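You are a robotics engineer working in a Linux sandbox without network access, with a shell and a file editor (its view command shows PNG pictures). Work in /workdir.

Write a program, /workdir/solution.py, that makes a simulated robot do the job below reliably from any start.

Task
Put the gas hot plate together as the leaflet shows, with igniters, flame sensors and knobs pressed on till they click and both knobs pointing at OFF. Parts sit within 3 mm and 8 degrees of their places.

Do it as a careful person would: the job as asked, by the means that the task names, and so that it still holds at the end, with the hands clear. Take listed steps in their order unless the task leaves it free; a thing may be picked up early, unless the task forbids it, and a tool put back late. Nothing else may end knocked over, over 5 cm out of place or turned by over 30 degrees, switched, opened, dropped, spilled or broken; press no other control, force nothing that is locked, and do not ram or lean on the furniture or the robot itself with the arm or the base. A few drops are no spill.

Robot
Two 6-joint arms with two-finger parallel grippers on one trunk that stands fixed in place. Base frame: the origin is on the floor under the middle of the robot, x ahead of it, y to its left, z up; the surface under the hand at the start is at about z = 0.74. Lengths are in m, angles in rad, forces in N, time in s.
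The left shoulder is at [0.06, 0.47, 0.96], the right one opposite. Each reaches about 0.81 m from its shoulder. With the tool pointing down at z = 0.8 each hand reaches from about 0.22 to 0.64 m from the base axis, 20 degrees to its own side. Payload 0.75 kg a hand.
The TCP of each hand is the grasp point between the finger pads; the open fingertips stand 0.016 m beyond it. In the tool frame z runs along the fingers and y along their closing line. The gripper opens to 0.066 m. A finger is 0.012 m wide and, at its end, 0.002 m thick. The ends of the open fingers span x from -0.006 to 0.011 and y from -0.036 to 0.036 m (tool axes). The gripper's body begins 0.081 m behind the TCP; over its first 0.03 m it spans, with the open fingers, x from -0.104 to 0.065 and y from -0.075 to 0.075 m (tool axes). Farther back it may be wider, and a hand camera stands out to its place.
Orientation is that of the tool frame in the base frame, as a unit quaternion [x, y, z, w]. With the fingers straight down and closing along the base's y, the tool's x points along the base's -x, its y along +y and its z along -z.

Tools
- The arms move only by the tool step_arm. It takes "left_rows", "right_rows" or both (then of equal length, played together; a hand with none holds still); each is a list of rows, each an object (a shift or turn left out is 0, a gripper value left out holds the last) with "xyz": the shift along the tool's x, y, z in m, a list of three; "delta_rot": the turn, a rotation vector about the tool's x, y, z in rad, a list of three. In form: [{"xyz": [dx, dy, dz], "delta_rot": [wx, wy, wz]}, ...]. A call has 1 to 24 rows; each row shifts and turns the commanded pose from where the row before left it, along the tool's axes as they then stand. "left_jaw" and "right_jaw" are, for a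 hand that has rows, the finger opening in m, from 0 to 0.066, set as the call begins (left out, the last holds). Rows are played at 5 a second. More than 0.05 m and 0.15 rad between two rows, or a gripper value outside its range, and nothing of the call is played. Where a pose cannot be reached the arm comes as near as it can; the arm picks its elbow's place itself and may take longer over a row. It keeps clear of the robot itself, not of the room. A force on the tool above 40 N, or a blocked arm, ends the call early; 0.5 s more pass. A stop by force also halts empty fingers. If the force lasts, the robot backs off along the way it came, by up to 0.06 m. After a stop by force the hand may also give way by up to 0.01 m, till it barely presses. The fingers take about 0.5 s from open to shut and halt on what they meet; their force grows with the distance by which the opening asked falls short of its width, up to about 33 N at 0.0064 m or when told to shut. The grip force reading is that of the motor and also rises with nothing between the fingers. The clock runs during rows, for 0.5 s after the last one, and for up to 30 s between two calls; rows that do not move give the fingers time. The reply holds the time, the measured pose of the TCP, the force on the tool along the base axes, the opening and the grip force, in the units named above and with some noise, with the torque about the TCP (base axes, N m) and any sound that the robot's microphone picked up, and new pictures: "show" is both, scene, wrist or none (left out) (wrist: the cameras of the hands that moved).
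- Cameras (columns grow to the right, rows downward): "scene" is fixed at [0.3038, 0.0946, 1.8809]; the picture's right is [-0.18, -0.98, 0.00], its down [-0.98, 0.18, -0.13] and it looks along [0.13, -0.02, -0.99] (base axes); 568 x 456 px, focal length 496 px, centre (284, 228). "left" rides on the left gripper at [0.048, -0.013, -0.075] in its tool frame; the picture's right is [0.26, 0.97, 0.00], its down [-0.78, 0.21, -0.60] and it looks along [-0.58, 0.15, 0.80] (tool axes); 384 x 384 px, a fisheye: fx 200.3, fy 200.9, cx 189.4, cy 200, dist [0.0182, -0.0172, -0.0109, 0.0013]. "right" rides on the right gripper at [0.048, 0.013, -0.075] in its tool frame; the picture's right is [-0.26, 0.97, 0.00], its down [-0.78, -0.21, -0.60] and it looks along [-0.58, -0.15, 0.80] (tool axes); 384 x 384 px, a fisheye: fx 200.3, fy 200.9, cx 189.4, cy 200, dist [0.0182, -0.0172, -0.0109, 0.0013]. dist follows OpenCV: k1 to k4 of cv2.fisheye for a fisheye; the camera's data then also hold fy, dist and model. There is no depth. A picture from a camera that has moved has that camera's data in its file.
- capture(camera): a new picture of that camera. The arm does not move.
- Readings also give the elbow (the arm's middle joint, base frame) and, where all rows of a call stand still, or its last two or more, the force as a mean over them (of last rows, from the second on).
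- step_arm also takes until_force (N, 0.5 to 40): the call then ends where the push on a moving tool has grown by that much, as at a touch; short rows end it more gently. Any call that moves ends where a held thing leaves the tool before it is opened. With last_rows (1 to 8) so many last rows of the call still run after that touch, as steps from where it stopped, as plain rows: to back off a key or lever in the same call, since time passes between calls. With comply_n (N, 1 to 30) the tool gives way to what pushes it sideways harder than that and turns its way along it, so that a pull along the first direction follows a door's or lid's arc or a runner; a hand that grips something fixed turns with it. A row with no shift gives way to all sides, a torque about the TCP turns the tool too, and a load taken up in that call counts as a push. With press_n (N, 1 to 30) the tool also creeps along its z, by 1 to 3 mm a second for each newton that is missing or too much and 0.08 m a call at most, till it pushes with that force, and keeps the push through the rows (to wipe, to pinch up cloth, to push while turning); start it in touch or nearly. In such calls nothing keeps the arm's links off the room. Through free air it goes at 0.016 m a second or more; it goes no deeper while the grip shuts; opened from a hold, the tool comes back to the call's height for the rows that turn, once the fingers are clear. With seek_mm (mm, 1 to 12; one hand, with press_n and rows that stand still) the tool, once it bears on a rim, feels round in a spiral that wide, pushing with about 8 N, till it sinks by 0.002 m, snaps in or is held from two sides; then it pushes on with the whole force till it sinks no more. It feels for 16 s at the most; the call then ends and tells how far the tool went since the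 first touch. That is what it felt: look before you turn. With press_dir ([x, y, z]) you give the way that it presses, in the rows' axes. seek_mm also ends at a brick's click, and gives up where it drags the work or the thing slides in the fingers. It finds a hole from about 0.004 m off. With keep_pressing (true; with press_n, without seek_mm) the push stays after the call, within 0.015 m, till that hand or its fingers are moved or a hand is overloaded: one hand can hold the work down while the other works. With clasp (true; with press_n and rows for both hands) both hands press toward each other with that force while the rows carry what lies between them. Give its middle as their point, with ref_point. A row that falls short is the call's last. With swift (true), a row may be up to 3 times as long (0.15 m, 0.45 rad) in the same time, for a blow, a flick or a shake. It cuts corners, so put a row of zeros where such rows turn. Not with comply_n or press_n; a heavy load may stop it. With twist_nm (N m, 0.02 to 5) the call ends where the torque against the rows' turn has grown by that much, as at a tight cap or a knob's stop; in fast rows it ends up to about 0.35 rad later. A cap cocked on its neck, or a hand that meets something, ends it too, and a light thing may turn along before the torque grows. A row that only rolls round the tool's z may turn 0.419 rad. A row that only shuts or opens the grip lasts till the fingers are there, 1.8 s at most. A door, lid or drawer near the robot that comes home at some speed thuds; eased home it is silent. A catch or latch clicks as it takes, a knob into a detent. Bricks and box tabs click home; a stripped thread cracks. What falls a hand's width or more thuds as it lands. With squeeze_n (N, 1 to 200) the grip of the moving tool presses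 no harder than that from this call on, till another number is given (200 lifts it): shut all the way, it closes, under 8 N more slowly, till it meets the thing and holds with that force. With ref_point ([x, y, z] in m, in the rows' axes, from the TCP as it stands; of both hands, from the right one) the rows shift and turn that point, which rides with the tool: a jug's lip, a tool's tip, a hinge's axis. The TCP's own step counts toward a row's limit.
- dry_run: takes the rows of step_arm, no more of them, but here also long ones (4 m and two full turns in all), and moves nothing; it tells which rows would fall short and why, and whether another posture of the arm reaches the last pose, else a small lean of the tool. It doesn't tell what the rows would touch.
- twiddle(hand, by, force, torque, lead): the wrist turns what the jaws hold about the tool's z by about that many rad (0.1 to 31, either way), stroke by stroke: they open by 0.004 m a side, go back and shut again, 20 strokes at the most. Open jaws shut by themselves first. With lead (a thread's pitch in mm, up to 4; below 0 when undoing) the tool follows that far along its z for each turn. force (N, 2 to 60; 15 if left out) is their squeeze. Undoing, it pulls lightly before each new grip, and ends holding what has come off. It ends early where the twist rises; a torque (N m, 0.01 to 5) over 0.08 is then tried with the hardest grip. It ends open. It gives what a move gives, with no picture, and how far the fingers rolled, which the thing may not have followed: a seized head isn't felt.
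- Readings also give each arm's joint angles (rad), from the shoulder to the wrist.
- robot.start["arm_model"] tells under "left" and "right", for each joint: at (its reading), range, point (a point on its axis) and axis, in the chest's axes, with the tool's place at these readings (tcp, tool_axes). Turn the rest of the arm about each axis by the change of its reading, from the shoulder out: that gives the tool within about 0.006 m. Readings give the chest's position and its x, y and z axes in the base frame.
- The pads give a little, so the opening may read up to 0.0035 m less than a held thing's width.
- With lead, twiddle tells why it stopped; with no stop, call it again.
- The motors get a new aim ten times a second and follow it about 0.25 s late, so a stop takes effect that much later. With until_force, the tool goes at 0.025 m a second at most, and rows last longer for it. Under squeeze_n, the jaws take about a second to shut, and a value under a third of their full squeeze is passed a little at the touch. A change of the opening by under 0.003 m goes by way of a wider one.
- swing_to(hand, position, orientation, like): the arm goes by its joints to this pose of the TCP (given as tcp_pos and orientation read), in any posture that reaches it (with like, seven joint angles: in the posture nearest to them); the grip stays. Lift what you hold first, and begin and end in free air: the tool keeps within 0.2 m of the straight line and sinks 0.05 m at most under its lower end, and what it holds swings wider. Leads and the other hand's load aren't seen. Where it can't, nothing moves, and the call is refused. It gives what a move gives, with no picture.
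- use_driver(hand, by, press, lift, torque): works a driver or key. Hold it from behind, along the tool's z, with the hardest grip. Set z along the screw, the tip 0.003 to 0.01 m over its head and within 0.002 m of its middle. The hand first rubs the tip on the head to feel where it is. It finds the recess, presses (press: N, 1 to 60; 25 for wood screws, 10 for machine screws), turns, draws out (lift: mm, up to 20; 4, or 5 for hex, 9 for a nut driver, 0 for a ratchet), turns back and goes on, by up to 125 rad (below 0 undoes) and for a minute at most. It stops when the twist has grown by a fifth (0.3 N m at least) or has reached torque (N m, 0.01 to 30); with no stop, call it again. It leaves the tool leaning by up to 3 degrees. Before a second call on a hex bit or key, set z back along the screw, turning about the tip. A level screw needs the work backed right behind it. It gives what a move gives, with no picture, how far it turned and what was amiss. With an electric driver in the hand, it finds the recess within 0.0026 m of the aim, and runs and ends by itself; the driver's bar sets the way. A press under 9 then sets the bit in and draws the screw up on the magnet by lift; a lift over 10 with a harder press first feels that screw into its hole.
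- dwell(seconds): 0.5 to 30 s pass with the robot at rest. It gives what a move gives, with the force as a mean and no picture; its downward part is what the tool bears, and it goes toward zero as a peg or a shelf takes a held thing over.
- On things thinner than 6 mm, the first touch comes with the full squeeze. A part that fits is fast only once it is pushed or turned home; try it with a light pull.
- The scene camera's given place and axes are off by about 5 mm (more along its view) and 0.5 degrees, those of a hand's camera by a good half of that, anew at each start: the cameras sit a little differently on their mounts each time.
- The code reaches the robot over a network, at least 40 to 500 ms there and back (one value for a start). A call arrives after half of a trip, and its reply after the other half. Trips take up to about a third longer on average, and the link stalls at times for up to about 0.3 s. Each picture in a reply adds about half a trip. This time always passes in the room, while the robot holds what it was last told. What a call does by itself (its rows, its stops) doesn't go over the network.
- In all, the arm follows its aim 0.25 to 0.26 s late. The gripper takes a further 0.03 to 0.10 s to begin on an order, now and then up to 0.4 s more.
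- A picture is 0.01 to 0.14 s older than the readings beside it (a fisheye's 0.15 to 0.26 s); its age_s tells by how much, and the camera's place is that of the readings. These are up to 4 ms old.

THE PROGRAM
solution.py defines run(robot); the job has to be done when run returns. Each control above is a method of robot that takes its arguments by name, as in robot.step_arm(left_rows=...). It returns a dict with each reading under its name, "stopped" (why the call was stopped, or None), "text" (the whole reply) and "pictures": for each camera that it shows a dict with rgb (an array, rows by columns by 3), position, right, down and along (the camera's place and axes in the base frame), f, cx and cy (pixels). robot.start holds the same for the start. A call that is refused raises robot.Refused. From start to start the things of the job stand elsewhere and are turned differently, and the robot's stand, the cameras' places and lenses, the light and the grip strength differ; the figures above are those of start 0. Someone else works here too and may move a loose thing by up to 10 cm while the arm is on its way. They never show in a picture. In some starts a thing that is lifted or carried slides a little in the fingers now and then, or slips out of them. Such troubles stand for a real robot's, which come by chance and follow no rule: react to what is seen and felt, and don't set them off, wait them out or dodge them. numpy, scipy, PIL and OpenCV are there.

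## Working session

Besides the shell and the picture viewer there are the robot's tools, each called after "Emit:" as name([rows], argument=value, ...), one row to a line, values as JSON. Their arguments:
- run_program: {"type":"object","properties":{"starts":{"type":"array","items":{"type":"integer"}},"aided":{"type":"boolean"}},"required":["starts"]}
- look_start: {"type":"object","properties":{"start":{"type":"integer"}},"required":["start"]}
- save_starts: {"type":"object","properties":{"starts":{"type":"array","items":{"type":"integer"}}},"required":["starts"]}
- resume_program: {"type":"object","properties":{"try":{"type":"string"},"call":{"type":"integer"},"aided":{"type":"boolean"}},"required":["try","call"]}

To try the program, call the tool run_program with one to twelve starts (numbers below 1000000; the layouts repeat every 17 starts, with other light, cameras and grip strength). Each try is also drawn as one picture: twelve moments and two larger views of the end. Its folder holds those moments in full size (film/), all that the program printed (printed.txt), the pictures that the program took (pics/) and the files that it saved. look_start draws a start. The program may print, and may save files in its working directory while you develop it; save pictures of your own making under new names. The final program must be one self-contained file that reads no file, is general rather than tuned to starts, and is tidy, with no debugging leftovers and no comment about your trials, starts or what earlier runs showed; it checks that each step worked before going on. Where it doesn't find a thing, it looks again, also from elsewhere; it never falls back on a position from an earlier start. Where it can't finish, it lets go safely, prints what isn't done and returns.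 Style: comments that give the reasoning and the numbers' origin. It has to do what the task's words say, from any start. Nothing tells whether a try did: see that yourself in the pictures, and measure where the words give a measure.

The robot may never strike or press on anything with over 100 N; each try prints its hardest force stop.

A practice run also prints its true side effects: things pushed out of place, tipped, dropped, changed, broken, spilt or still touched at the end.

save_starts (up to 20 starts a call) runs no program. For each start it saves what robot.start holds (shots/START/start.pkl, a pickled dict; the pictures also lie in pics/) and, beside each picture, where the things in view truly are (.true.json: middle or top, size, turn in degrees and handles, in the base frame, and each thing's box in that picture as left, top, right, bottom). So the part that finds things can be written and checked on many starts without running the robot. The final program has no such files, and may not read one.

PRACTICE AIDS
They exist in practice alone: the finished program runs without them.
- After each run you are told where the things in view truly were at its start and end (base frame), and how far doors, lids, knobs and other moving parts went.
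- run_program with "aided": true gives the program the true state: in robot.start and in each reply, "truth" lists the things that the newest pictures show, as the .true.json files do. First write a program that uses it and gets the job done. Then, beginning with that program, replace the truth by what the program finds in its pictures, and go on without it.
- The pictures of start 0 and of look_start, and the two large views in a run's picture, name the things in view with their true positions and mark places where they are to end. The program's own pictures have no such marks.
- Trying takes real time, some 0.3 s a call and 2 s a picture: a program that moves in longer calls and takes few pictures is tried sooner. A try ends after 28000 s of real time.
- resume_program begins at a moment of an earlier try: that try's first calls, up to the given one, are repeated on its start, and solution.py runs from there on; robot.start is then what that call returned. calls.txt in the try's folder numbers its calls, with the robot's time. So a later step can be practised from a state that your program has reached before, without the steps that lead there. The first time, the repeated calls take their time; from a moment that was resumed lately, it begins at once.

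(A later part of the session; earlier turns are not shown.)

```bash
cd /workdir && cat src/h_plan.py src/c2_parts.py; cat dev/load.py
```

```text
# ---------------------------------------------------------------- planning

def way_out(tool):
    """Upward, as far as the open fingers allow: square to their closing line."""
    return unit(Z - tool[:3, 1] * tool[2, 1])


def squared_up(kind, pose):
    """A round part's frame may be turned at will; this one makes its y level, if it leans."""
    if not kind.round:
        return pose
    ahead = pose[:3, :3].T @ (-Z if lean_of(pose) > 10 * DEG else X)
    return pose @ turn(Z * np.arctan2(ahead[1], ahead[0]))


class Planner:
    """Chooses arm, hold and place for moving one part. Costs are infinite for what can't be."""

    # The joints' ends with a margin, an elbow that stays bent and a wrist that never lines up
    # with the forearm: there the rows would swing the arm round.
    LOW = np.array([-1.8, -1.2, 0.55, -2.3, 0.27, -2.92])
    HIGH = np.array([1.8, 1.18, 2.65, 2.3, 2.08, 2.92])

    def __init__(self, bench, part):
        self.bench, self.part, self.rig = bench, part, bench.rig
        self.dots = np.vstack([at(self.rig.case, CASE_DOTS)]
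                              + [at(other.pose, other.kind.dots) for other in bench.parts if other is not part])

    def strain(self, arm, tool):
        cost = 0.0
        for rise in (0, max(0.05, 0.92 - tool[2, 3])):
            q = arm.joints_for(shift(Z * rise) @ tool)
            room = np.minimum(q - self.LOW, self.HIGH - q)
            if room.min() < 0:
                return np.inf
            cost += ((1 - room / 0.3).clip(0) ** 2).sum() + 0.15 * q[3] ** 2 + 0.05 * q[5] ** 2
        return cost

    def gaps(self, tool, jaw, dots):
        """How near the wedges, and the rest of the hand, come to anything."""
        solids, local = fingers(jaw) + BODY, at(inv(tool), dots)
        for group, own in zip((solids[:2], solids[2:]), hand_dots(jaw)):
            near = local[((local > own.min(0) - 0.02) & (local < own.max(0) + 0.02)).all(1)]
            gap = min(solid.distance(near) for solid in group)
            for bulk, pose in ((CASE_BULK, self.rig.case), (BOARD_BULK, self.rig.board), (ROOM_BULK, EYE)):
                placed = at(inv(pose) @ tool, own)
                gap = min(gap, *(solid.distance(placed) for solid in bulk))
            yield gap

    def crowding(self, tool, jaw, pose):
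        """The cost of the open hand at a part with this pose, and on its way out."""
        dots = np.vstack([self.dots, at(pose, self.part.kind.dots)])
        dots = dots[np.linalg.norm(dots - pos(tool), axis=1) < 0.2]
        worst = 0.0
        for out in (0, 0.012, 0.03):
            tips, rest = self.gaps(shift(way_out(tool) * out) @ tool, jaw, dots)
            if tips < 0.5 * MM or rest < 2 * MM:
                return np.inf
            worst = max(worst, 3 * max(0, 1 - tips / 0.005) ** 2 + 4 * max(0, 1 - rest / 0.018) ** 2)
        return worst

    def reach(self, arm, hold, jaw, pose, bound=np.inf):
        """Cost and tool pose for the best of the part's turns; hold is the tool in its frame."""
        tools = [pose @ each @ hold for each in self.part.kind.turns]
        # With the closing line level, the fingers meet the part together.
        strains = [self.strain(arm, tool) + 3 * tool[2, 1] ** 2 for tool in tools]
        best = np.inf, None
        for i in np.argsort(strains):
            if strains[i] >= min(best[0], bound):
                break
            cost = strains[i] + self.crowding(tools[i], jaw, pose)
            if cost < best[0]:
                best = cost, tools[i]
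        return best

    def grasps(self, pose):
        """All ways to take the part at a pose, the cheapest first."""
        pose, grasps = squared_up(self.part.kind, pose), []
        for arm, hold in itertools.product(self.rig.arms.values(), self.part.kind.holds):
            cost, tool = self.reach(arm, hold.pose, hold.jaw, pose)
            if tool is not None:
                grasps.append(Move(cost + hold.cost + self.bench.mishaps.count((arm, hold)), arm, hold, tool))
        return sorted(grasps, key=lambda grasp: grasp.cost)

    def move(self, grasps, end, bound=np.inf):
        """The best of the grasps with which the part can be set down at a pose."""
        best = Move(bound)
        for grasp in grasps:
            if grasp.cost < best.cost:
                cost = self.reach(grasp.arm, grasp.hold.pose, grasp.hold.jaw, end, best.cost - grasp.cost)[0]
                if grasp.cost + cost < best.cost:
                    best = grasp._replace(cost=grasp.cost + cost)
        return best

    def spots(self, arm):
        """Free, flat places, first those where the arm can take the part with any tilt."""
        kind, rig = self.part.kind, self.rig
        points = at(rig.board, grid(-BOARD_HALF, BOARD_HALF, 0.01).reshape(-1, 3))
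        points[:, 2] = floor_under(points, rig)
        standing = np.vstack([self.dots[self.dots[:, 2] > CASE_Z + MM], self.dots[len(CASE_DOTS):],
                              at(rig.board, np.c_[PEGS, 0 * PEGS[:, 0]] * MM)])
        room = np.min([-beyond(points, rig.board, BOARD_HALF) - 0.01, np.abs(beyond(points, rig.case, CASE_HALF)),
                       KDTree(standing[:, :2]).query(points[:, :2])[0]], 0) - kind.radius
        cost = (np.abs(apart(points, arm.chain.shoulder) - 0.52) / 0.04
                + apart(points, self.part.middle) / 0.1 - np.minimum(room, 0.025) / 0.01)
        cost[(room < 0.008) | ~self.bench.free(points, but=self.part)] = np.inf
        while np.isfinite(cost.min()):
            point = points[cost.argmin()]
            cost[np.linalg.norm(points - point, axis=1) < 0.025] = np.inf
            yield frame(rot(Z * yaw_of(rig.case)), point)

    def route(self, seat):
        """The next move toward a seat: straight there, or to a spot for a better hold."""
        target, grasps = self.rig.case @ seat, self.grasps(self.part.pose)
        best = self.move(grasps, target)
        if best.cost > DETOUR and grasps:
            arm = min(self.rig.arms.values(), key=lambda arm: norm(pos(target) - arm.chain.shoulder))
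            firsts = [self.move(grasps[:8], spot, best.cost - DETOUR / 2)._replace(spot=spot)
                      for spot in itertools.islice(self.spots(arm), 80)]
            # Setting down costs half a detour; spots further down the list cost a little more.
            for _, first in sorted(enumerate(firsts), key=lambda pair: pair[1].cost + 0.05 * pair[0])[:4]:
                if first.arm:
                    cost = first.cost + DETOUR / 2 + self.move(self.grasps(first.spot), target).cost
                    if cost < best.cost:
                        best = first._replace(cost=cost)
        return best

    def landing(self, arm, seat):
        """Where a held part is to go, and the tool's pose there. If it sits too badly in the
        fingers for its place, that is a free spot: upright if possible, else as it hangs."""
        grip, kind = arm.grip, self.part.kind
        if grip.failures < 3:
            place = self.rig.case @ seat if grip.move.spot is None else grip.move.spot
            tool = self.reach(arm, inv(grip.pose), grip.move.hold.jaw, place)[1]
            if tool is not None:
                return grip.move.spot, tool
        spots = list(itertools.islice(self.spots(arm), 40))
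        hanging = pointing(arm.heading_to(self.part.middle), 15 * DEG) @ grip.pose[:3, :3]
        for spot in spots + [self.bench.lowered(kind, hanging, pos(spot)) for spot in spots]:
            tool = self.reach(arm, inv(grip.pose), grip.move.hold.jaw, spot)[1]
            if tool is not None:
                return spot, tool
        return None, None


Move = collections.namedtuple('Move', 'cost arm hold tool spot', defaults=[None] * 4)
DETOUR = 8      # beyond this cost, setting the part down for a new hold is worth a thought
CASE_DOTS = np.vstack([solid.dots() for solid in CASE[2:] + CASE_BULK])


@functools.lru_cache(16)
def hand_dots(jaw):
    solids = fingers(jaw) + BODY
    return [np.vstack([solid.dots() for solid in group]) for group in (solids[:2], solids[2:])]


# ---------------------------------------------------------------- parts
# A part's frame: the middle of its foot, z up, x along a knob's pointer.

PAD = np.array([4, 0, 11]) * MM    # the middle of the patch with which the fingertips touch
JAW_OPEN = 0.066
TILTS = (-40, -30, -20, -10, 0, 10, 20, 25, 30, 35, 40, 45, 50)


class Hold:
    """A way to pinch a part: the tool's pose in the part's frame and the width between the pads."""

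    def __init__(self, point, width, tilt, heading=0):
        axes = rot(Z * heading * DEG) @ pointing(0.0, tilt * DEG)
        self.pose, self.width = frame(axes, np.array(point) * MM) @ shift(-PAD), width * MM
        self.jaw = min(self.width + 16 * MM, JAW_OPEN)
        # The camera sees best, and a press twists the part least, at a slight forward tilt.
        self.cost = ((tilt - 15) / 30) ** 2


class Kind:
    """A sort of part. It looks the same after each of its turns about its axis."""

    def __init__(self, name, shape, tone, radii, leans, seats, rises, holds, turns=24, click=False):
        self.name, self.shape, self.tone, self.holds = name, shape, tone, holds
        self.radii = radii         # of circles that lie on it and beside it, seen from above
        self.leans = np.array(leans) * DEG     # how it can lie: on a side, or over the board's edge
        self.seats = [shift(np.array(seat) * MM) for seat in seats]     # in the case's frame
        self.rises = np.array(rises) * MM      # heights over its seat at which it meets guides
        self.click = click         # whether it snaps on
        self.turns = [turn(Z * angle) for angle in evenly(turns)]
        self.round = turns == 24
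        self.yaws = [0] if self.round else evenly(12)[:12 // turns]     # that look different
        self.dots = np.vstack([solid.dots() for solid in shape])
        self.radius, self.height = np.hypot(*self.dots[:, :2].T).max(), self.dots[:, 2].max()
        self.middle = Z * self.height / 2


def at_height(places, z):
    return [(x, y, z) for x, y in places]


def pin_holds(z):
    """The second lot is for one on its side: the tips reach just 3.4 mm past its axis."""
    steep = np.array([-70, -60, -50, -45, -40, 45, 50, 55, 60, 70, 90])
    backs = np.sign(steep) * (4.2 * np.abs(np.sin(steep * DEG)) + 4.9 * np.cos(steep * DEG) - 3.4)
    return ([Hold((0, 0, z), 9.6, tilt) for tilt in TILTS]
            + [Hold((-back, 0, z), 9.6, tilt) for back, tilt in zip(backs, steep)])


def head(name, burner, radius, stem):
    top = [(0, 10), (radius, 10), (radius, 24), (12.1, 24), (10.6, 22.5), (10.6, 17), (0, 17)]
    shape = [Lathe(top, BRASS, rims=(1, 2), walls=(1,), creases=(3,)), rod(stem, 0, 10, ANY, rims=(1,))]
    return Kind(name, shape, BRASS, (radius - 8, radius + 7), (0, 40), [(*burner, 6)], [11],
                [Hold((0, 0, 19), 2 * radius, tilt) for tilt in TILTS])


def cap(name, burner, radius):
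    top = [(0, 6), (radius, 6), (radius, 13.5), (radius - 1.5, 15), (0, 15)]
    shape = [Lathe(top, DARK), rod(10, 0, 6, DARK, rims=(1,))]
    return Kind(name, shape, DARK, (radius - 8, radius + 6), (0, 30), [(*burner, 23.5)], [7],
                [Hold((0, 0, 12.5), 2 * radius, tilt) for tilt in TILTS])


CERAMIC = Lathe([(0, 0), (4.7, 0), (4.7, 20.4), (3.7, 21.4), (0, 21.4)], ANY, walls=(1,), creases=(3,))
PROBE = Lathe([(0, 15.7), (2.35, 15.7), (2.35, 23.8), (1, 28), (0, 28)], ANY, rims=(3,))
IGNITER = Kind('igniter', [CERAMIC, rod(1, 21.4, 27.5, ANY, rims=(2,))],
               LIGHT, (2, 9), (0, 90), at_height(BURNERS - PINS, 5), [9], pin_holds(14), click=True)
SENSOR = Kind('flame sensor', [rod(4.6, 0, 15.7, COPPER), PROBE],
              COPPER, (2, 9), (0, 90), at_height(BURNERS + PINS, 6), [8], pin_holds(12), click=True)

# The ring is pinched by its wall. Its rolled rim and the lip round its hole each show two edges.
DISH = [(41.9, 0), (60, 0), (64.4, 12.4), (63.4, 13.7), (62.5, 13.7), (58, 1.5), (44.5, 1.5),
        (43.5, 2.9), (41.9, 2.7), (41.9, 0), (60, 0)]
RING = Kind('drip ring', [Lathe(DISH, ANY, rims=(1, 2, 3, 8, 9), walls=(), creases=(4, 7))],
            ANY, (53, 35, 71), (0, 8), at_height(BURNERS, 0), [35, 6],
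            [Hold((0, side * 61.8, 10), 2.5, tilt) for side in (1, -1) for tilt in TILTS])

HEADS = head('large head', BURNERS[0], 27, 12), head('small head', BURNERS[1], 21, 9)
CAPS = cap('large cap', BURNERS[0], 28), cap('small cap', BURNERS[1], 22)

# The grate is pinched by the inner end of an arm, the place nearest to its weight.
HOOP = [(68.7, 0), (74, 0), (74, 6.5), (68.7, 6.5), (68.7, 0), (74, 0)]
GRATE = Kind('grate', [Lathe(HOOP, DARK, walls=())]
             + [block(low, high, DARK, yaw) for yaw in evenly(4) + np.pi / 4
                for low, high in (((68.8, -2.4, 6.5), (74, 2.4, 42.4)), ((31, -2.3, 42.4), (74, 2.3, 54)))],
             DARK, (71, 63, 79), (0, 8), at_height(BURNERS, 0), [14],
             [Hold((27, 27, 49), 4.6, tilt, heading) for heading in (45, 225) for tilt in TILTS], turns=4)

# The knob is pinched by the sides or the ends of its bar. OFF lies along the case's x.
KNOB = Kind('knob', [rod(18, 0, 5.2, DARK), block((-15.6, -4.5, 5.2), (15.6, 4.5, 23), DARK),
                     block((3, -2, 23), (15.4, 2, 23.3), LIGHT, lines=TOP_EDGES, always=True)],
            DARK, (12, 24), (0, 33), at_height(SPINDLES, 2), [10],
            [Hold((0, 0, 14), width, tilt, heading) for tilt in TILTS
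             for heading, width in ((0, 9), (180, 9), (90, 31), (270, 31))], turns=1, click=True)

LEAFLET_ORDER = (IGNITER, SENSOR, RING, *HEADS, *CAPS, GRATE, KNOB)
import glob
for f in sorted(glob.glob('/workdir/src/[a-z]*_*.py')): exec(open(f).read())
exec(open('/workdir/dev/tools.py').read())
def oldviews(run):
    start,log,notes=pickle.load(open(f'/workdir/runs/{run}/log.pkl','rb'));V={}
    class R: pass
    r=R();r.start=start;rig=Rig(r)
    order=[i for i,l in enumerate(log) if l[0]=='step_arm' and l[2]['pictures']]
    for n in notes:
        if n[0]=='view':
            _,i,side,pose,tool,case,board=n
            if run.startswith('012'): i=order.pop(0)
            rep=log[i][2]
            if side not in rep['pictures']: continue
            A=rig.arms[side];A.note(rep);v=rig.view(A);A.nominal_mount=inv(tool)@pose;v.lens=v.clear.copy();rig.mask_fingers(v);v.pose=pose;v.tool=tool;v.case=case;v.board=board;v.side=side;V[i+1]=v
    return V
def zoom(v,p,mm,size=300,things=(),others=()):
    half=mm*MM/norm(pos(v.pose)-p)*200;sc=size/2/half
    c=v.project(np.array(p));M=np.array([[sc,0,size/2-sc*c[0]],[0,sc,size/2-sc*c[1]]])
    im=cv2.warpAffine(v.rgb[:,:,::-1],M,(size,size),flags=cv2.INTER_CUBIC)
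    im=(255*(im/255.)**0.7).astype(np.uint8)
    for shape,T in things:
        for u in Edges(v,shape,T,others,2.0).uv: cv2.circle(im,tuple(np.rint((M@[*u,1])*16).astype(int)),14,(0,0,255),-1,cv2.LINE_AA,4)
    return np.ascontiguousarray(im[::-1,::-1]) if v.bends is not None else im
def survey_views(run):
    start,log,notes=pickle.load(open(f'/workdir/runs/{run}/log.pkl','rb'));V=oldviews(run)
    class R: pass
    r=R();r.start=start;rig=Rig(r);s=[n for n in notes if n[0]=='snap'][-1][2];rig.state[:]=s['state'];rig.cov[:]=s['cov']
    vs=[v for k,v in sorted(V.items()) if v.tool[2,3]>0.9]
    for v in vs: v.pose=rig.board@inv(v.board)@v.pose
    sc=View([l for l in log if l[0]=='capture'][0][2]['pictures']['scene']);sc.pose=rig.camera(sc)
    return rig,vs+[sc],start['truth']
import json
SHORT={'chrome drip ring':'drip ring','large burner head':'large head','small burner head':'small head','large burner cap':'large cap','small burner cap':'small cap','iron grate':'grate','copper flame sensor':'flame sensor','white igniter':'igniter','burner knob':'knob'}
def layout(n):
    """true parts in the board's frame: (name, centre, tilt, yaw)"""
    n%=17;L=[t for f in glob.glob(f'/workdir/shots/{n}/pics/*.true.json') for t in json.load(open(f))['things']]
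    for r in glob.glob(f'/workdir/runs/012_start{n}'):
        for l in pickle.load(open(r+'/log.pkl','rb'))[1]: L+=l[2].get('truth',[])
    T={(t['name'],round(t['centre'][0],2),round(t['centre'][1],2)):t for t in L}
    b=[t for t in T.values() if 'board' in t['name']][0]['centre']
    return [(SHORT[t['name']],np.array(t['centre'])-[b[0],b[1],BOARD_Z],t['tilt'],t['yaw']) for k,t in sorted(T.items()) if t['name'] in SHORT],np.array(b)
SURV=(0,1,3,6,7,8,10,13,16)
class R_: pass
def loadrun(run):
    d=glob.glob(f'/workdir/runs/{run}*')[0];start,log,notes=pickle.load(open(d+'/log.pkl','rb'));return d,start,log,notes
def motions(run):
    """per call: side, commanded joints per row, joints before, joints after, kw"""
    d,start,log,notes=loadrun(run);out=[];aim={};q={}
    ch={h:Chain(start,h) for h in ('left','right')}
    def read(rep,h):
        T=frame(Rotation.from_quat(rep[h+'_orientation']).as_matrix(),rep[h+'_tcp_pos']);return T,ch[h].joints(T,np.array(rep[h+'_joint angles'])[Chain.REAL]*ch[h].signs)
    for i,(name,kw,rep,_) in enumerate(log):
        if name=='swing_to': h=kw['hand'];aim[h]=frame(Rotation.from_quat(kw['orientation']).as_matrix(),kw['position']);q[h]=read(rep,h)[1]
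        if name=='step_arm':
            h='left' if 'left_rows' in kw else 'right';C=[ch[h].joints(aim[h],q[h])]
            for r in kw[h+'_rows']:
                aim[h]=aim[h]@frame(rot(r.get('delta_rot',[0,0,0])),r['xyz']);C.append(ch[h].joints(aim[h],C[-1]))
            T,qq=read(rep,h);out.append((i+1,h,np.array(C),q[h],qq,rep,ch[h]));q[h]=qq
            if rep['stopped']: aim[h]=T
    return out
from PIL import Image
import copy as _copy
class Run:
    """offline access to a recorded run: r.at(call) -> (job with the state after that look, view)"""
    def __init__(s,run):
        s.d,s.start,s.log,s.notes=loadrun(run);fs=sorted(glob.glob(s.d+'/pics/*.png'),key=lambda f:int(os.path.basename(f).split('_')[0]))
        def pic(f): return {**json.load(open(f[:-3]+'json')),'rgb':np.array(Image.open(f).convert('RGB'))}
        s.pic=pic;first=[f for f in fs if '/000_' in f];need=[(i+1,c) for i,l in enumerate(s.log) for c in l[2]['pictures']]
        s.start['pictures']={f.split('_')[-1][:-4]:pic(f) for f in first};rest=fs[len(fs)-len(need):]
        s.files=dict(zip(need,rest));s.looks={n[1]:n for n in s.notes if n[0]=='look'}
        for c in ('left','right'):
            if c not in s.start['pictures']: s.start['pictures'][c]=pic([f for f in glob.glob('/workdir/start0/pics/000_%s.png'%c)][0])
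    def reply(s,i):
        r=dict(s.log[i-1][2]);r['pictures']={c:{**p,'rgb':s.pic(s.files[i,c])['rgb']} for c,p in r['pictures'].items()};return r
    def at(s,i):
        r=R_();r.start=s.start;job=Job(r);n=s.looks[i];restore(job,_copy.deepcopy(n[4]));a=job.rig.arms[n[2]];a.note(s.reply(i))
        v=View(a.reply['pictures'][a.side]);v.hand,v.q,v.jaw,v.pose=a,a.q,a.jaw,n[3];job.rig.mask_fingers(v);return job,v
    def show(s,calls,out='/tmp/p.png',mm=None,size=500,cols=3,point=None):
        ims=[]
        for i in calls:
            job,v=s.at(i);a=v.hand;v.clear=v.lens;F=(fingers(v.jaw),a.pose)
            things=[(p.kind.shape,p.pose) for p in job.bench.parts];p=at(a.pose,PAD) if point is None else point
            if mm: im=zoom(v,p,mm,size,things+[(CASE,job.rig.case),(F[0][:2],F[1])],things+[F,(CASE[:2],job.rig.case)])
            else: im=np.ascontiguousarray(draw(v,things+[(CASE,job.rig.case),(F[0][:2],F[1])],size/384,others=things+[F,(CASE[:2],job.rig.case)])[::-1,::-1])
            ims.append(im)
        mont(ims,min(cols,len(ims)),out,calls)
_r=open('/workdir/dev/rec.py').read();exec(_r[_r.index('KINDS='):_r.index('def wrap_method')])
```

Emit:
run_program(starts=[0,1,3,5,7,9])

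```text
start 0: the program ran to its end; ended at 1148 s after 440 calls; force stops 0; side effects: none; picture: runs/019_start0/film.png
truly, at the start (base frame, m): chrome drip ring middle [0.41, 0.29, 0.759], turned -90.0 degrees; large burner head middle [0.359, 0.16, 0.764], turned 162.0 degrees; large burner cap middle [0.367, -0.013, 0.759], turned -75.0 degrees; iron grate middle [0.654, 0.359, 0.779], turned -19.0 degrees; chrome drip ring middle [0.368, -0.272, 0.759], turned 38.0 degrees; small burner head middle [0.322, -0.146, 0.756], turned -89.0 degrees; small burner cap middle [0.378, 0.071, 0.759], turned -136.0 degrees; iron grate middle [0.633, -0.301, 0.779], turned 17.0 degrees; copper flame sensor middle [0.455, 0.412, 0.766], turned 25.0 degrees; burner knob middle [0.325, 0.389, 0.759], turned 97.0 degrees; white igniter middle [0.307, -0.04, 0.754], turned 81.0 degrees; burner knob middle [0.419, -0.427, 0.758], turned -75.0 degrees; hot plate job board middle [0.5, 0.01, 0.748], turned -90.0 degrees; hot plate case middle [0.555, 0.01, 0.791], turned -90.0 degrees
truly, at the end (base frame, m): chrome drip ring middle [0.566, 0.106, 0.821], turned 168.0 degrees; large burner head middle [0.567, 0.105, 0.832], turned -136.0 degrees; large burner cap middle [0.567, 0.105, 0.845], turned -43.0 degrees; iron grate middle [0.567, 0.107, 0.841], turned -90.0 degrees; chrome drip ring middle [0.567, -0.086, 0.821], turned 133.0 degrees; small burner cap middle [0.566, -0.086, 0.845], turned -150.0 degrees; iron grate middle [0.566, -0.084, 0.841], turned 91.0 degrees; white igniter middle [0.533, 0.105, 0.833], turned 38.0 degrees; copper flame sensor middle [0.601, 0.105, 0.834], turned 90.0 degrees; burner knob middle [0.484, 0.04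, 0.828], turned -89.0 degrees; copper flame sensor middle [0.597, -0.085, 0.834], turned -123.0 degrees; burner knob middle [0.419, -0.428, 0.758], turned -74.0 degrees
drip ring: it does not sit right
drip ring: it does not sit right
knob: no hold reaches it
knob: no hold reaches it
knob: no hold reaches it
knob: no hold reaches it
knob: no hold reaches it
knob: no hold reaches it
knob: no hold reaches it
knob: no hold reaches it
knob: no hold reaches it
knob: no hold reaches it
knob: no hold reaches it
the knob is not on

start 1: the program ran to its end; ended at 848 s after 366 calls; force stops 0; side effects: none; picture: runs/019_start1/film.png
truly, at the start (base frame, m): chrome drip ring middle [0.41, 0.24, 0.759], turned -90.0 degrees; large burner head middle [0.336, 0.119, 0.764], turned 18.0 degrees; large burner cap middle [0.405, -0.126, 0.759], turned -172.0 degrees; iron grate middle [0.635, 0.276, 0.779], turned -147.0 degrees; chrome drip ring middle [0.41, -0.32, 0.759], turned -90.0 degrees; small burner head middle [0.324, -0.165, 0.757], turned 81.0 degrees; small burner cap middle [0.354, 0.01, 0.759], turned 144.0 degrees; iron grate middle [0.617, -0.336, 0.779], turned -114.0 degrees; white igniter middle [0.423, -0.024, 0.766], turned 13.0 degrees; copper flame sensor middle [0.468, 0.381, 0.766], turned 26.0 degrees; burner knob middle [0.366, 0.355, 0.763], turned -138.0 degrees; white igniter middle [0.319, -0.064, 0.745], turned -93.0 degrees; burner knob middle [0.351, -0.438, 0.763], turned 129.0 degrees; hot plate case middle [0.555, -0.04, 0.791], turned -90.0 degrees; hot plate job board middle [0.5, -0.04, 0.748], turned -90.0 degrees
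truly, at the end (base frame, m): chrome drip ring middle [0.566, 0.056, 0.821], turned -85.0 degrees; large burner head middle [0.567, 0.056, 0.832], turned -25.0 degrees; large burner cap middle [0.567, 0.056, 0.845], turned 172.0 degrees; iron grate middle [0.568, 0.057, 0.841], turned -180.0 degrees; chrome drip ring middle [0.567, -0.135, 0.821], turned -156.0 degrees; small burner head middle [0.567, -0.135, 0.832], turned -104.0 degrees; small burner cap middle [0.566, -0.135, 0.845], turned 113.0 degrees; iron grate middle [0.566, -0.136, 0.841], turned -90.0 degrees; white igniter middle [0.533, 0.055, 0.833], turned -1.0 degrees; burner knob middle [0.484, -0.01, 0.828], turned -88.0 degrees; white igniter middle [0.537, -0.135, 0.833], turned 145.0 degrees; copper flame sensor middle [0.597, -0.135, 0.834], turned 121.0 degrees; burner knob middle [0.484, -0.07, 0.828], turned -89.0 degrees
igniter: its pose stays unclear
flame sensor: it does not sit right
drip ring: it is not where it was

start 3: the program ran to its end; ended at 850 s after 336 calls; force stops 0; side effects: none; picture: runs/019_start3/film.png
truly, at the start (base frame, m): chrome drip ring middle [0.36, 0.29, 0.759], turned -90.0 degrees; large burner head middle [0.354, 0.155, 0.764], turned 77.0 degrees; large burner cap middle [0.34, -0.068, 0.759], turned -90.0 degrees; iron grate middle [0.576, 0.326, 0.779], turned 107.0 degrees; chrome drip ring middle [0.36, -0.27, 0.759], turned -90.0 degrees; small burner head middle [0.465, -0.35, 0.764], turned -84.0 degrees; small burner cap middle [0.276, 0.037, 0.755], turned -101.0 degrees; iron grate middle [0.61, -0.333, 0.779], turned -151.0 degrees; white igniter middle [0.346, 0.073, 0.766], turned 11.0 degrees; copper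 flame sensor middle [0.438, 0.396, 0.766], turned -123.0 degrees; burner knob middle [0.336, 0.399, 0.763], turned -72.0 degrees; white igniter middle [0.297, -0.011, 0.766], turned -164.0 degrees; burner knob middle [0.288, -0.373, 0.763], turned -74.0 degrees; hot plate case middle [0.505, 0.01, 0.791], turned -90.0 degrees; hot plate job board middle [0.45, 0.01, 0.748], turned -90.0 degrees
truly, at the end (base frame, m): chrome drip ring middle [0.515, 0.106, 0.821], turned -77.0 degrees; large burner head middle [0.516, 0.105, 0.832], turned 45.0 degrees; large burner cap middle [0.516, 0.105, 0.845], turned -91.0 degrees; iron grate middle [0.517, 0.105, 0.841], turned 90.0 degrees; chrome drip ring middle [0.516, -0.085, 0.821], turned -41.0 degrees; small burner cap middle [0.516, -0.086, 0.845], turned 93.0 degrees; iron grate middle [0.517, -0.085, 0.841], turned -90.0 degrees; white igniter middle [0.483, 0.105, 0.833], turned 41.0 degrees; copper flame sensor middle [0.551, 0.105, 0.834], turned 160.0 degrees; burner knob middle [0.434, 0.04, 0.828], turned -90.0 degrees; burner knob middle [0.288, -0.373, 0.763], turned -73.0 degrees
knob: no hold reaches it
knob: no hold reaches it
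knob: no hold reaches it
knob: no hold reaches it
knob: no hold reaches it
knob: no hold reaches it
knob: no hold reaches it
knob: no hold reaches it
knob: no hold reaches it
knob: no hold reaches it
knob: no hold reaches it
knob: no hold reaches it
the knob is not on

start 5: the program ran to its end; ended at 900 s after 318 calls; force stops 0; side effects: none; picture: runs/019_start5/film.png
truly, at the start (base frame, m): chrome drip ring middle [0.383, 0.364, 0.759], turned -176.0 degrees; large burner head middle [0.371, 0.156, 0.764], turned 96.0 degrees; large burner cap middle [0.342, -0.03, 0.759], turned -122.0 degrees; iron grate middle [0.601, 0.386, 0.779], turned -84.0 degrees; chrome drip ring middle [0.364, -0.161, 0.759], turned -2.0 degrees; small burner head middle [0.425, -0.409, 0.752], turned 6.0 degrees; small burner cap middle [0.34, 0.068, 0.759], turned -76.0 degrees; iron grate middle [0.634, -0.297, 0.779], turned -14.0 degrees; white igniter middle [0.422, 0.113, 0.766], turned 141.0 degrees; copper flame sensor middle [0.47, 0.444, 0.766], turned 154.0 degrees; burner knob middle [0.357, 0.466, 0.763], turned -13.0 degrees; white igniter middle [0.385, 0.038, 0.766], turned -90.0 degrees; burner knob middle [0.339, -0.328, 0.763], turned 148.0 degrees; hot plate job board middle [0.5, 0.06, 0.748], turned -90.0 degrees; hot plate case middle [0.555, 0.06, 0.791], turned -90.0 degrees
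truly, at the end (base frame, m): chrome drip ring middle [0.567, 0.155, 0.821], turned -116.0 degrees; large burner cap middle [0.567, 0.155, 0.845], turned -91.0 degrees; iron grate middle [0.601, 0.386, 0.779], turned -84.0 degrees; chrome drip ring middle [0.566, -0.035, 0.821], turned -60.0 degrees; small burner head middle [0.567, -0.035, 0.832], turned -41.0 degrees; small burner cap middle [0.34, 0.068, 0.759], turned -76.0 degrees; iron grate middle [0.634, -0.297, 0.779], turned -14.0 degrees; burner knob middle [0.357, 0.466, 0.763], turned -13.0 degrees; burner knob middle [0.339, -0.328, 0.763], turned 148.0 degrees
drip ring: it does not sit right
drip ring: it is not where it was
small cap: it is not where it was
small cap: it is not where it was
small cap: it is not where it was
small cap: it is not where it was
small cap: it is not where it was
small cap: it is not where it was
small cap: it is not where it was
small cap: it is not where it was
small cap: it is not where it was
small cap: it is not where it was
small cap: it is not where it was
small cap: it is not where it was
the small cap is not on

start 7: the program ran to its end; ended at 234 s after 62 calls; force stops 0; side effects: none; picture: runs/019_start7/film.png
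truly, at the start (base frame, m): chrome drip ring middle [0.36, 0.29, 0.759], turned -90.0 degrees; large burner head middle [0.34, 0.17, 0.764], turned -90.0 degrees; large burner cap middle [0.351, -0.05, 0.759], turned 168.0 degrees; iron grate middle [0.597, 0.359, 0.779], turned 115.0 degrees; chrome drip ring middle [0.345, -0.271, 0.759], turned -107.0 degrees; small burner head middle [0.368, -0.145, 0.764], turned 37.0 degrees; small burner cap middle [0.276, 0.094, 0.755], turned 106.0 degrees; iron grate middle [0.601, -0.279, 0.779], turned 84.0 degrees; white igniter middle [0.269, -0.002, 0.754], turned 121.0 degrees; copper flame sensor middle [0.433, 0.397, 0.766], turned -25.0 degrees; burner knob middle [0.382, 0.39, 0.763], turned 116.0 degrees; white igniter middle [0.27, -0.054, 0.745], turned 91.0 degrees; copper flame sensor middle [0.453, -0.311, 0.766], turned -76.0 degrees; burner knob middle [0.404, -0.41, 0.763], turned -70.0 degrees; hot plate case middle [0.505, 0.01, 0.791], turned -90.0 degrees; hot plate job board middle [0.45, 0.01, 0.748], turned -90.0 degrees
truly, at the end (base frame, m): chrome drip ring middle [0.36, 0.29, 0.759], turned -90.0 degrees; large burner cap middle [0.351, -0.05, 0.759], turned 168.0 degrees; iron grate middle [0.597, 0.359, 0.779], turned 115.0 degrees; chrome drip ring middle [0.345, -0.271, 0.759], turned -107.0 degrees; small burner head middle [0.368, -0.145, 0.764], turned 37.0 degrees; iron grate middle [0.601, -0.279, 0.779], turned 84.0 degrees; copper flame sensor middle [0.433, 0.397, 0.766], turned -25.0 degrees; burner knob middle [0.382, 0.39, 0.763], turned 116.0 degrees; copper flame sensor middle [0.453, -0.311, 0.766], turned -76.0 degrees; burner knob middle [0.404, -0.41, 0.763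], turned -70.0 degrees
igniter: no hold reaches it
igniter: no hold reaches it
igniter: no hold reaches it
igniter: no hold reaches it
igniter: no hold reaches it
igniter: no hold reaches it
igniter: no hold reaches it
igniter: no hold reaches it
igniter: no hold reaches it
igniter: no hold reaches it
igniter: no hold reaches it
igniter: no hold reaches it
the igniter is not on

start 9: the program ran to its end; ended at 872 s after 354 calls; force stops 0; side effects: none; picture: runs/019_start9/film.png
truly, at the start (base frame, m): chrome drip ring middle [0.364, 0.237, 0.759], turned 167.0 degrees; large burner head middle [0.39, 0.12, 0.764], turned -90.0 degrees; large burner cap middle [0.593, -0.277, 0.759], turned 57.0 degrees; iron grate middle [0.58, 0.246, 0.779], turned -90.0 degrees; chrome drip ring middle [0.41, -0.32, 0.759], turned -90.0 degrees; small burner head middle [0.42, -0.132, 0.764], turned -98.0 degrees; small burner cap middle [0.39, 0.038, 0.759], turned -90.0 degrees; iron grate middle [0.624, -0.429, 0.777], turned 79.0 degrees; burner knob middle [0.346, 0.349, 0.763], turned -1.0 degrees; white igniter middle [0.412, -0.038, 0.766], turned 103.0 degrees; burner knob middle [0.324, -0.479, 0.751], turned 15.0 degrees; hot plate job board middle [0.5, -0.04, 0.748], turned -90.0 degrees; hot plate case middle [0.555, -0.04, 0.791], turned -90.0 degrees
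truly, at the end (base frame, m): chrome drip ring middle [0.567, 0.056, 0.821], turned -145.0 degrees; large burner head middle [0.567, 0.055, 0.832], turned -126.0 degrees; large burner cap middle [0.566, 0.056, 0.845], turned -4.0 degrees; iron grate middle [0.566, 0.057, 0.841], turned -90.0 degrees; chrome drip ring middle [0.568, -0.136, 0.821], turned -16.0 degrees; small burner head middle [0.566, -0.135, 0.832], turned -83.0 degrees; small burner cap middle [0.566, -0.136, 0.845], turned -105.0 degrees; iron grate middle [0.566, -0.135, 0.841], turned 90.0 degrees; white igniter middle [0.533, 0.055, 0.833], turned -131.0 degrees; burner knob middle [0.484, -0.01, 0.828], turned -88.0 degrees; white igniter middle [0.537, -0.135, 0.833], turned 103.0 degrees; copper flame sensor middle [0.597, -0.135, 0.834], turned -109.0 degrees; burner knob middle [0.484, -0.07, 0.828], turned -89.0 degrees
igniter: no hold reaches it
igniter: no hold reaches it
```

```bash
cd /workdir; for s in 0 3; do echo "## $s"; grep -E "mount knob|route knob|found|MISHAP|judge drip" runs/019_start$s/trace.txt | cut -c1-330 | head -22; done
```

```text
## 0
16 found e head[-142  149   12]0 l head[-177 -156    3]47 grate[ 133 -311   28]0 grate[154 349  29]1 p ring[-91 282   9]1 p ring[-133 -283   10]3 ge cap[-134  -23    9]0 ll cap[-123   61    7]0 knob[-176  381    8]34 knob[ 213 -327    7]42 gniter[-191   20    2]0 gniter[-194  -50    2]0 sensor[  23 -361   14]0 sensor[-45 403  14
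128   judge drip ring (np.True_, False) 0.69 0.76 [ 0.1 -2.7  0.2  0.8 -0.2  0. ]
128   MISHAP it does not sit right
163   judge drip ring (np.True_, False) 0.66 0.63 [-0.1 -3.4 -0.1 -0.5  0.1 -0. ]
163   MISHAP it does not sit right
186   judge drip ring (np.True_, True) 0.61 0.34 [ 0.7 -1.  -0.1  0.4  0.   0. ]
211   judge drip ring (np.True_, True) 0.70 0.71 [ 2.3  0.1  0.1  0.1  0.8 -0. ]
336 === mount knob 30 cpu 122 clock 777.0
336 route knob left tilt -30 5.3  q [-0.1  0.2  2.5 -0.7  0.4  0.3]
338 route knob left tilt 30 4.0  q [-0.3  0.2  2.5 -0.   0.4  2.8]
363 === mount knob -30 cpu 127 clock 841.9
363 route knob None None inf  
363   MISHAP no hold reaches it
369 found 
384 found knob[212 128   0]0
384 route knob None None inf  
384   MISHAP no hold reaches it
388 found knob[130 105  78]35
388 route knob None None inf  
388   MISHAP no hold reaches it
392 found knob[247 158  -1]0
392 route knob None None inf  
## 3
16 found e head[-97 144  13]10 l head[  16 -361   11]0 grate[ 160 -343   28]0 grate[126 316  27]0 p ring[-90 281   8]1 p ring[ -90 -281   12]5 ge cap[-111  -78    9]7 ll cap[-174   27    2]37 knob[-115  390   12]0 knob[ 241 -351    7]42 gniter[-154  -22   14]0 gniter[-105   63   14]0 sensor[-13 387  14]0 sensor[ -46 -408   14]0
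118   judge drip ring (np.True_, True) 0.72 0.70 [-0.7  0.1  0.3 -0.1  0.3 -0. ]
140   judge drip ring (np.True_, True) 0.72 0.72 [-0.1  0.6  0.2 -0.2  0.2 -0. ]
259 === mount knob 30 cpu 98 clock 588.6
259 route knob left tilt 10 1.4  q [-0.3  0.2  2.5  0.3  0.4 -0.9]
275 === mount knob -30 cpu 102 clock 625.3
275 route knob None None inf  
275   MISHAP no hold reaches it
279 found 
294 found knob[206 -15   6]27
294 route knob None None inf  
294   MISHAP no hold reaches it
298 found knob[115  64  74]0
298 route knob None None inf  
298   MISHAP no hold reaches it
302 found knob[133  86  81]41
302 route knob None None inf  
302   MISHAP no hold reaches it
306 found knob[207 182   8]26
306 route knob None None inf  
306   MISHAP no hold reaches it
310 found knob[198 160   0]0
```

```bash
cd /workdir && echo "## 5"; grep -n "" runs/019_start5/trace.txt | sed -n '/mount small cap/,$p' | grep -vE "look@|travel" | cut -c1-260 | head -20;  grep -E "found|MISHAP|judge drip|spot drip" runs/019_start5/trace.txt | cut -c1-330 | head -12; echo "## 7"; grep -vE "look@|travel" runs/019_start7/trace.txt | cut -c1-400 | head -12
```

```text
## 5
230:239 === mount small cap -95 cpu 97 clock 592.9
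231:239 route small cap left tilt 45 1.5  q [-0.2  0.3  2.3  0.4  0.7 -1.4]
234:240   spot small cap q0.43 m-8 lean 26 [ 1.8 -3.3 -1.6  5.5 -8.8  2.1]
235:240   MISHAP it is not where it was
236:241 SEARCH [0.4 0.5 0.8]
243:244 found grate[ 134 -358   28]1 grate[100 325  27]0 knob[ 213 -343    6]45 knob[ 190 -407   -1]0 ll cap[-141  404    7]32
244:244 route small cap left tilt 45 1.5  q [-0.2  0.3  2.3  0.4  0.6 -1.8]
247:246   spot small cap q0.45 m-7 lean 30 [  6.9   4.2   4.3  19.4 -29.8  16.4]
248:246 route small cap left tilt 45 3.2  q [-0.1  0.4  2.1  0.1  0.9 -2.9]
251:247   spot small cap q0.38 m-24 lean 29 [ 0.2 -0.3 -0.4 -1.7  2.  -1.3]
252:247   MISHAP it is not where it was
253:248 SEARCH [0.4 0.5 0.8]
260:252 found grate[ 134 -358   28]1 grate[100 325  27]0 knob[ 213 -343    6]45 knob[ 190 -407   -1]0 ll cap[-140  407    9]35
261:252 route small cap left tilt 45 1.8  q [-0.1  0.3  2.2  0.2  0.7 -2.4]
264:254   spot small cap q0.54 m-0 lean 27 [3.4 1.9 0.8 9.8 1.8 3.3]
265:254 route small cap left tilt 45 1.9  q [-0.1  0.4  2.1  0.2  0.9 -2.7]
268:255   spot small cap q0.42 m-16 lean 25 [-0.   0.2 -0.4  0.8  1.3 -0.1]
269:255   MISHAP it is not where it was
270:256 SEARCH [0.4 0.5 0.8]
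277:260 found grate[ 134 -358   28]1 grate[100 325  27]0 knob[ 213 -343    6]45 knob[ 190 -407   -1]0 ll cap[-141  409   12]38
16 found e head[-130   96   12]0 l head[ -74 -471   -1]0 grate[ 135 -357   28]1 grate[101 326  27]0 p ring[-117  305    9]1 p ring[-136 -221   10]1 ge cap[-159  -89    8]0 ll cap[-149  409   12]36 knob[ 213 -342    6]45 knob[ 190 -406   -1]0 gniter[-115  -21   14]0 gniter[-79  54  15]0 sensor[  -4 -366   14]0 sensor[-30 385  15]
109   spot drip ring q0.64 m70 lean 1 [ 0.7 -0.9 -1.8 -0.2 -1.  -0. ]
129   judge drip ring (np.True_, False) 0.68 0.57 [ 2.3  1.8 -0.1  0.2  0.2 -0. ]
129   MISHAP it does not sit right
131   spot drip ring q0.61 m43 lean 8 [-4.4 -3.1  6.5  8.  -1.2 -0. ]
132   spot drip ring q0.70 m155 lean 1 [ 2.5  2.5 -6.  -7.1  1.9  0.1]
153   judge drip ring (np.True_, True) 0.63 0.55 [ 0.5 -0.4 -0.1  0.   0.5 -0. ]
156   spot drip ring q0.37 m-101 lean 14 [  6.3  -9.9  -3.6  -3.  -13.6  -0.1]
156   MISHAP it is not where it was
160 found e head[-130   95   12]0 l head[ -75 -472   -1]0 grate[ 134 -358   28]1 grate[101 325  27]0 ge cap[-159  -90    8]0 ll cap[-149  408   12]36 knob[ 213 -343    6]45 knob[ 190 -407   -1]0 p ring[ -73 -255   10]3
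161   spot drip ring q0.65 m79 lean 2 [ 0.2  0.1 -0.   1.  -0.2  0. ]
181   judge drip ring (np.True_, True) 0.70 0.72 [ 1.9  1.2 -0.2  0.1  1.1  0. ]
## 7
2 === mount igniter 95 cpu 1 clock 
2 SURVEY
2 OVERLOOK
16 found e head[-111  159   12]0 l head[ -83 -156   10]0 grate[ 151 -290   28]0 grate[147 349  29]0 p ring[-90 282   7]1 p ring[-104 -283    5]1 ge cap[-100  -60    7]0 ll cap[-174   85    1]37 knob[ -46 -420   12]0 knob[-68 381  12]0 gniter[200  85  -7]89 gniter[-182  -12    2]0 sensor[   3 -323   14]0 sensor[-18 388  14]0
16 route igniter None None inf  
16   MISHAP no hold reaches it
17 SEARCH [0.6 0.1 0.7]
20 found e head[-111  159   12]0 l head[ -82 -156   10]0 grate[ 151 -290   28]0 grate[147 349  29]0 p ring[-90 282   7]1 p ring[-104 -283    5]1 ge cap[-99 -60   7]0 ll cap[-174   85    1]37 knob[ -45 -420   12]0 knob[-68 381  12]0 gniter[-182  -12    2]0 sensor[   4 -323   14]0 sensor[-18 388  14]0 gniter[288 106  -7]91
20 route igniter None None inf  
20   MISHAP no hold reaches it
21 SEARCH [0.7 0.1 0.7]
24 found e head[-111  159   12]0 l head[ -82 -156   10]0 grate[ 151 -290   28]0 grate[147 349  29]0 p ring[-90 282   7]1 p ring[-103 -283    5]1 ge cap[-99 -60   7]0 ll cap[-174   85    1]37 knob[ -45 -420   12]0 knob[-68 381  12]0 gniter[-182  -12    2]0 sensor[   4 -323   14]0 sensor[-18 388  14]0 gniter[287 107  -8]91
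```

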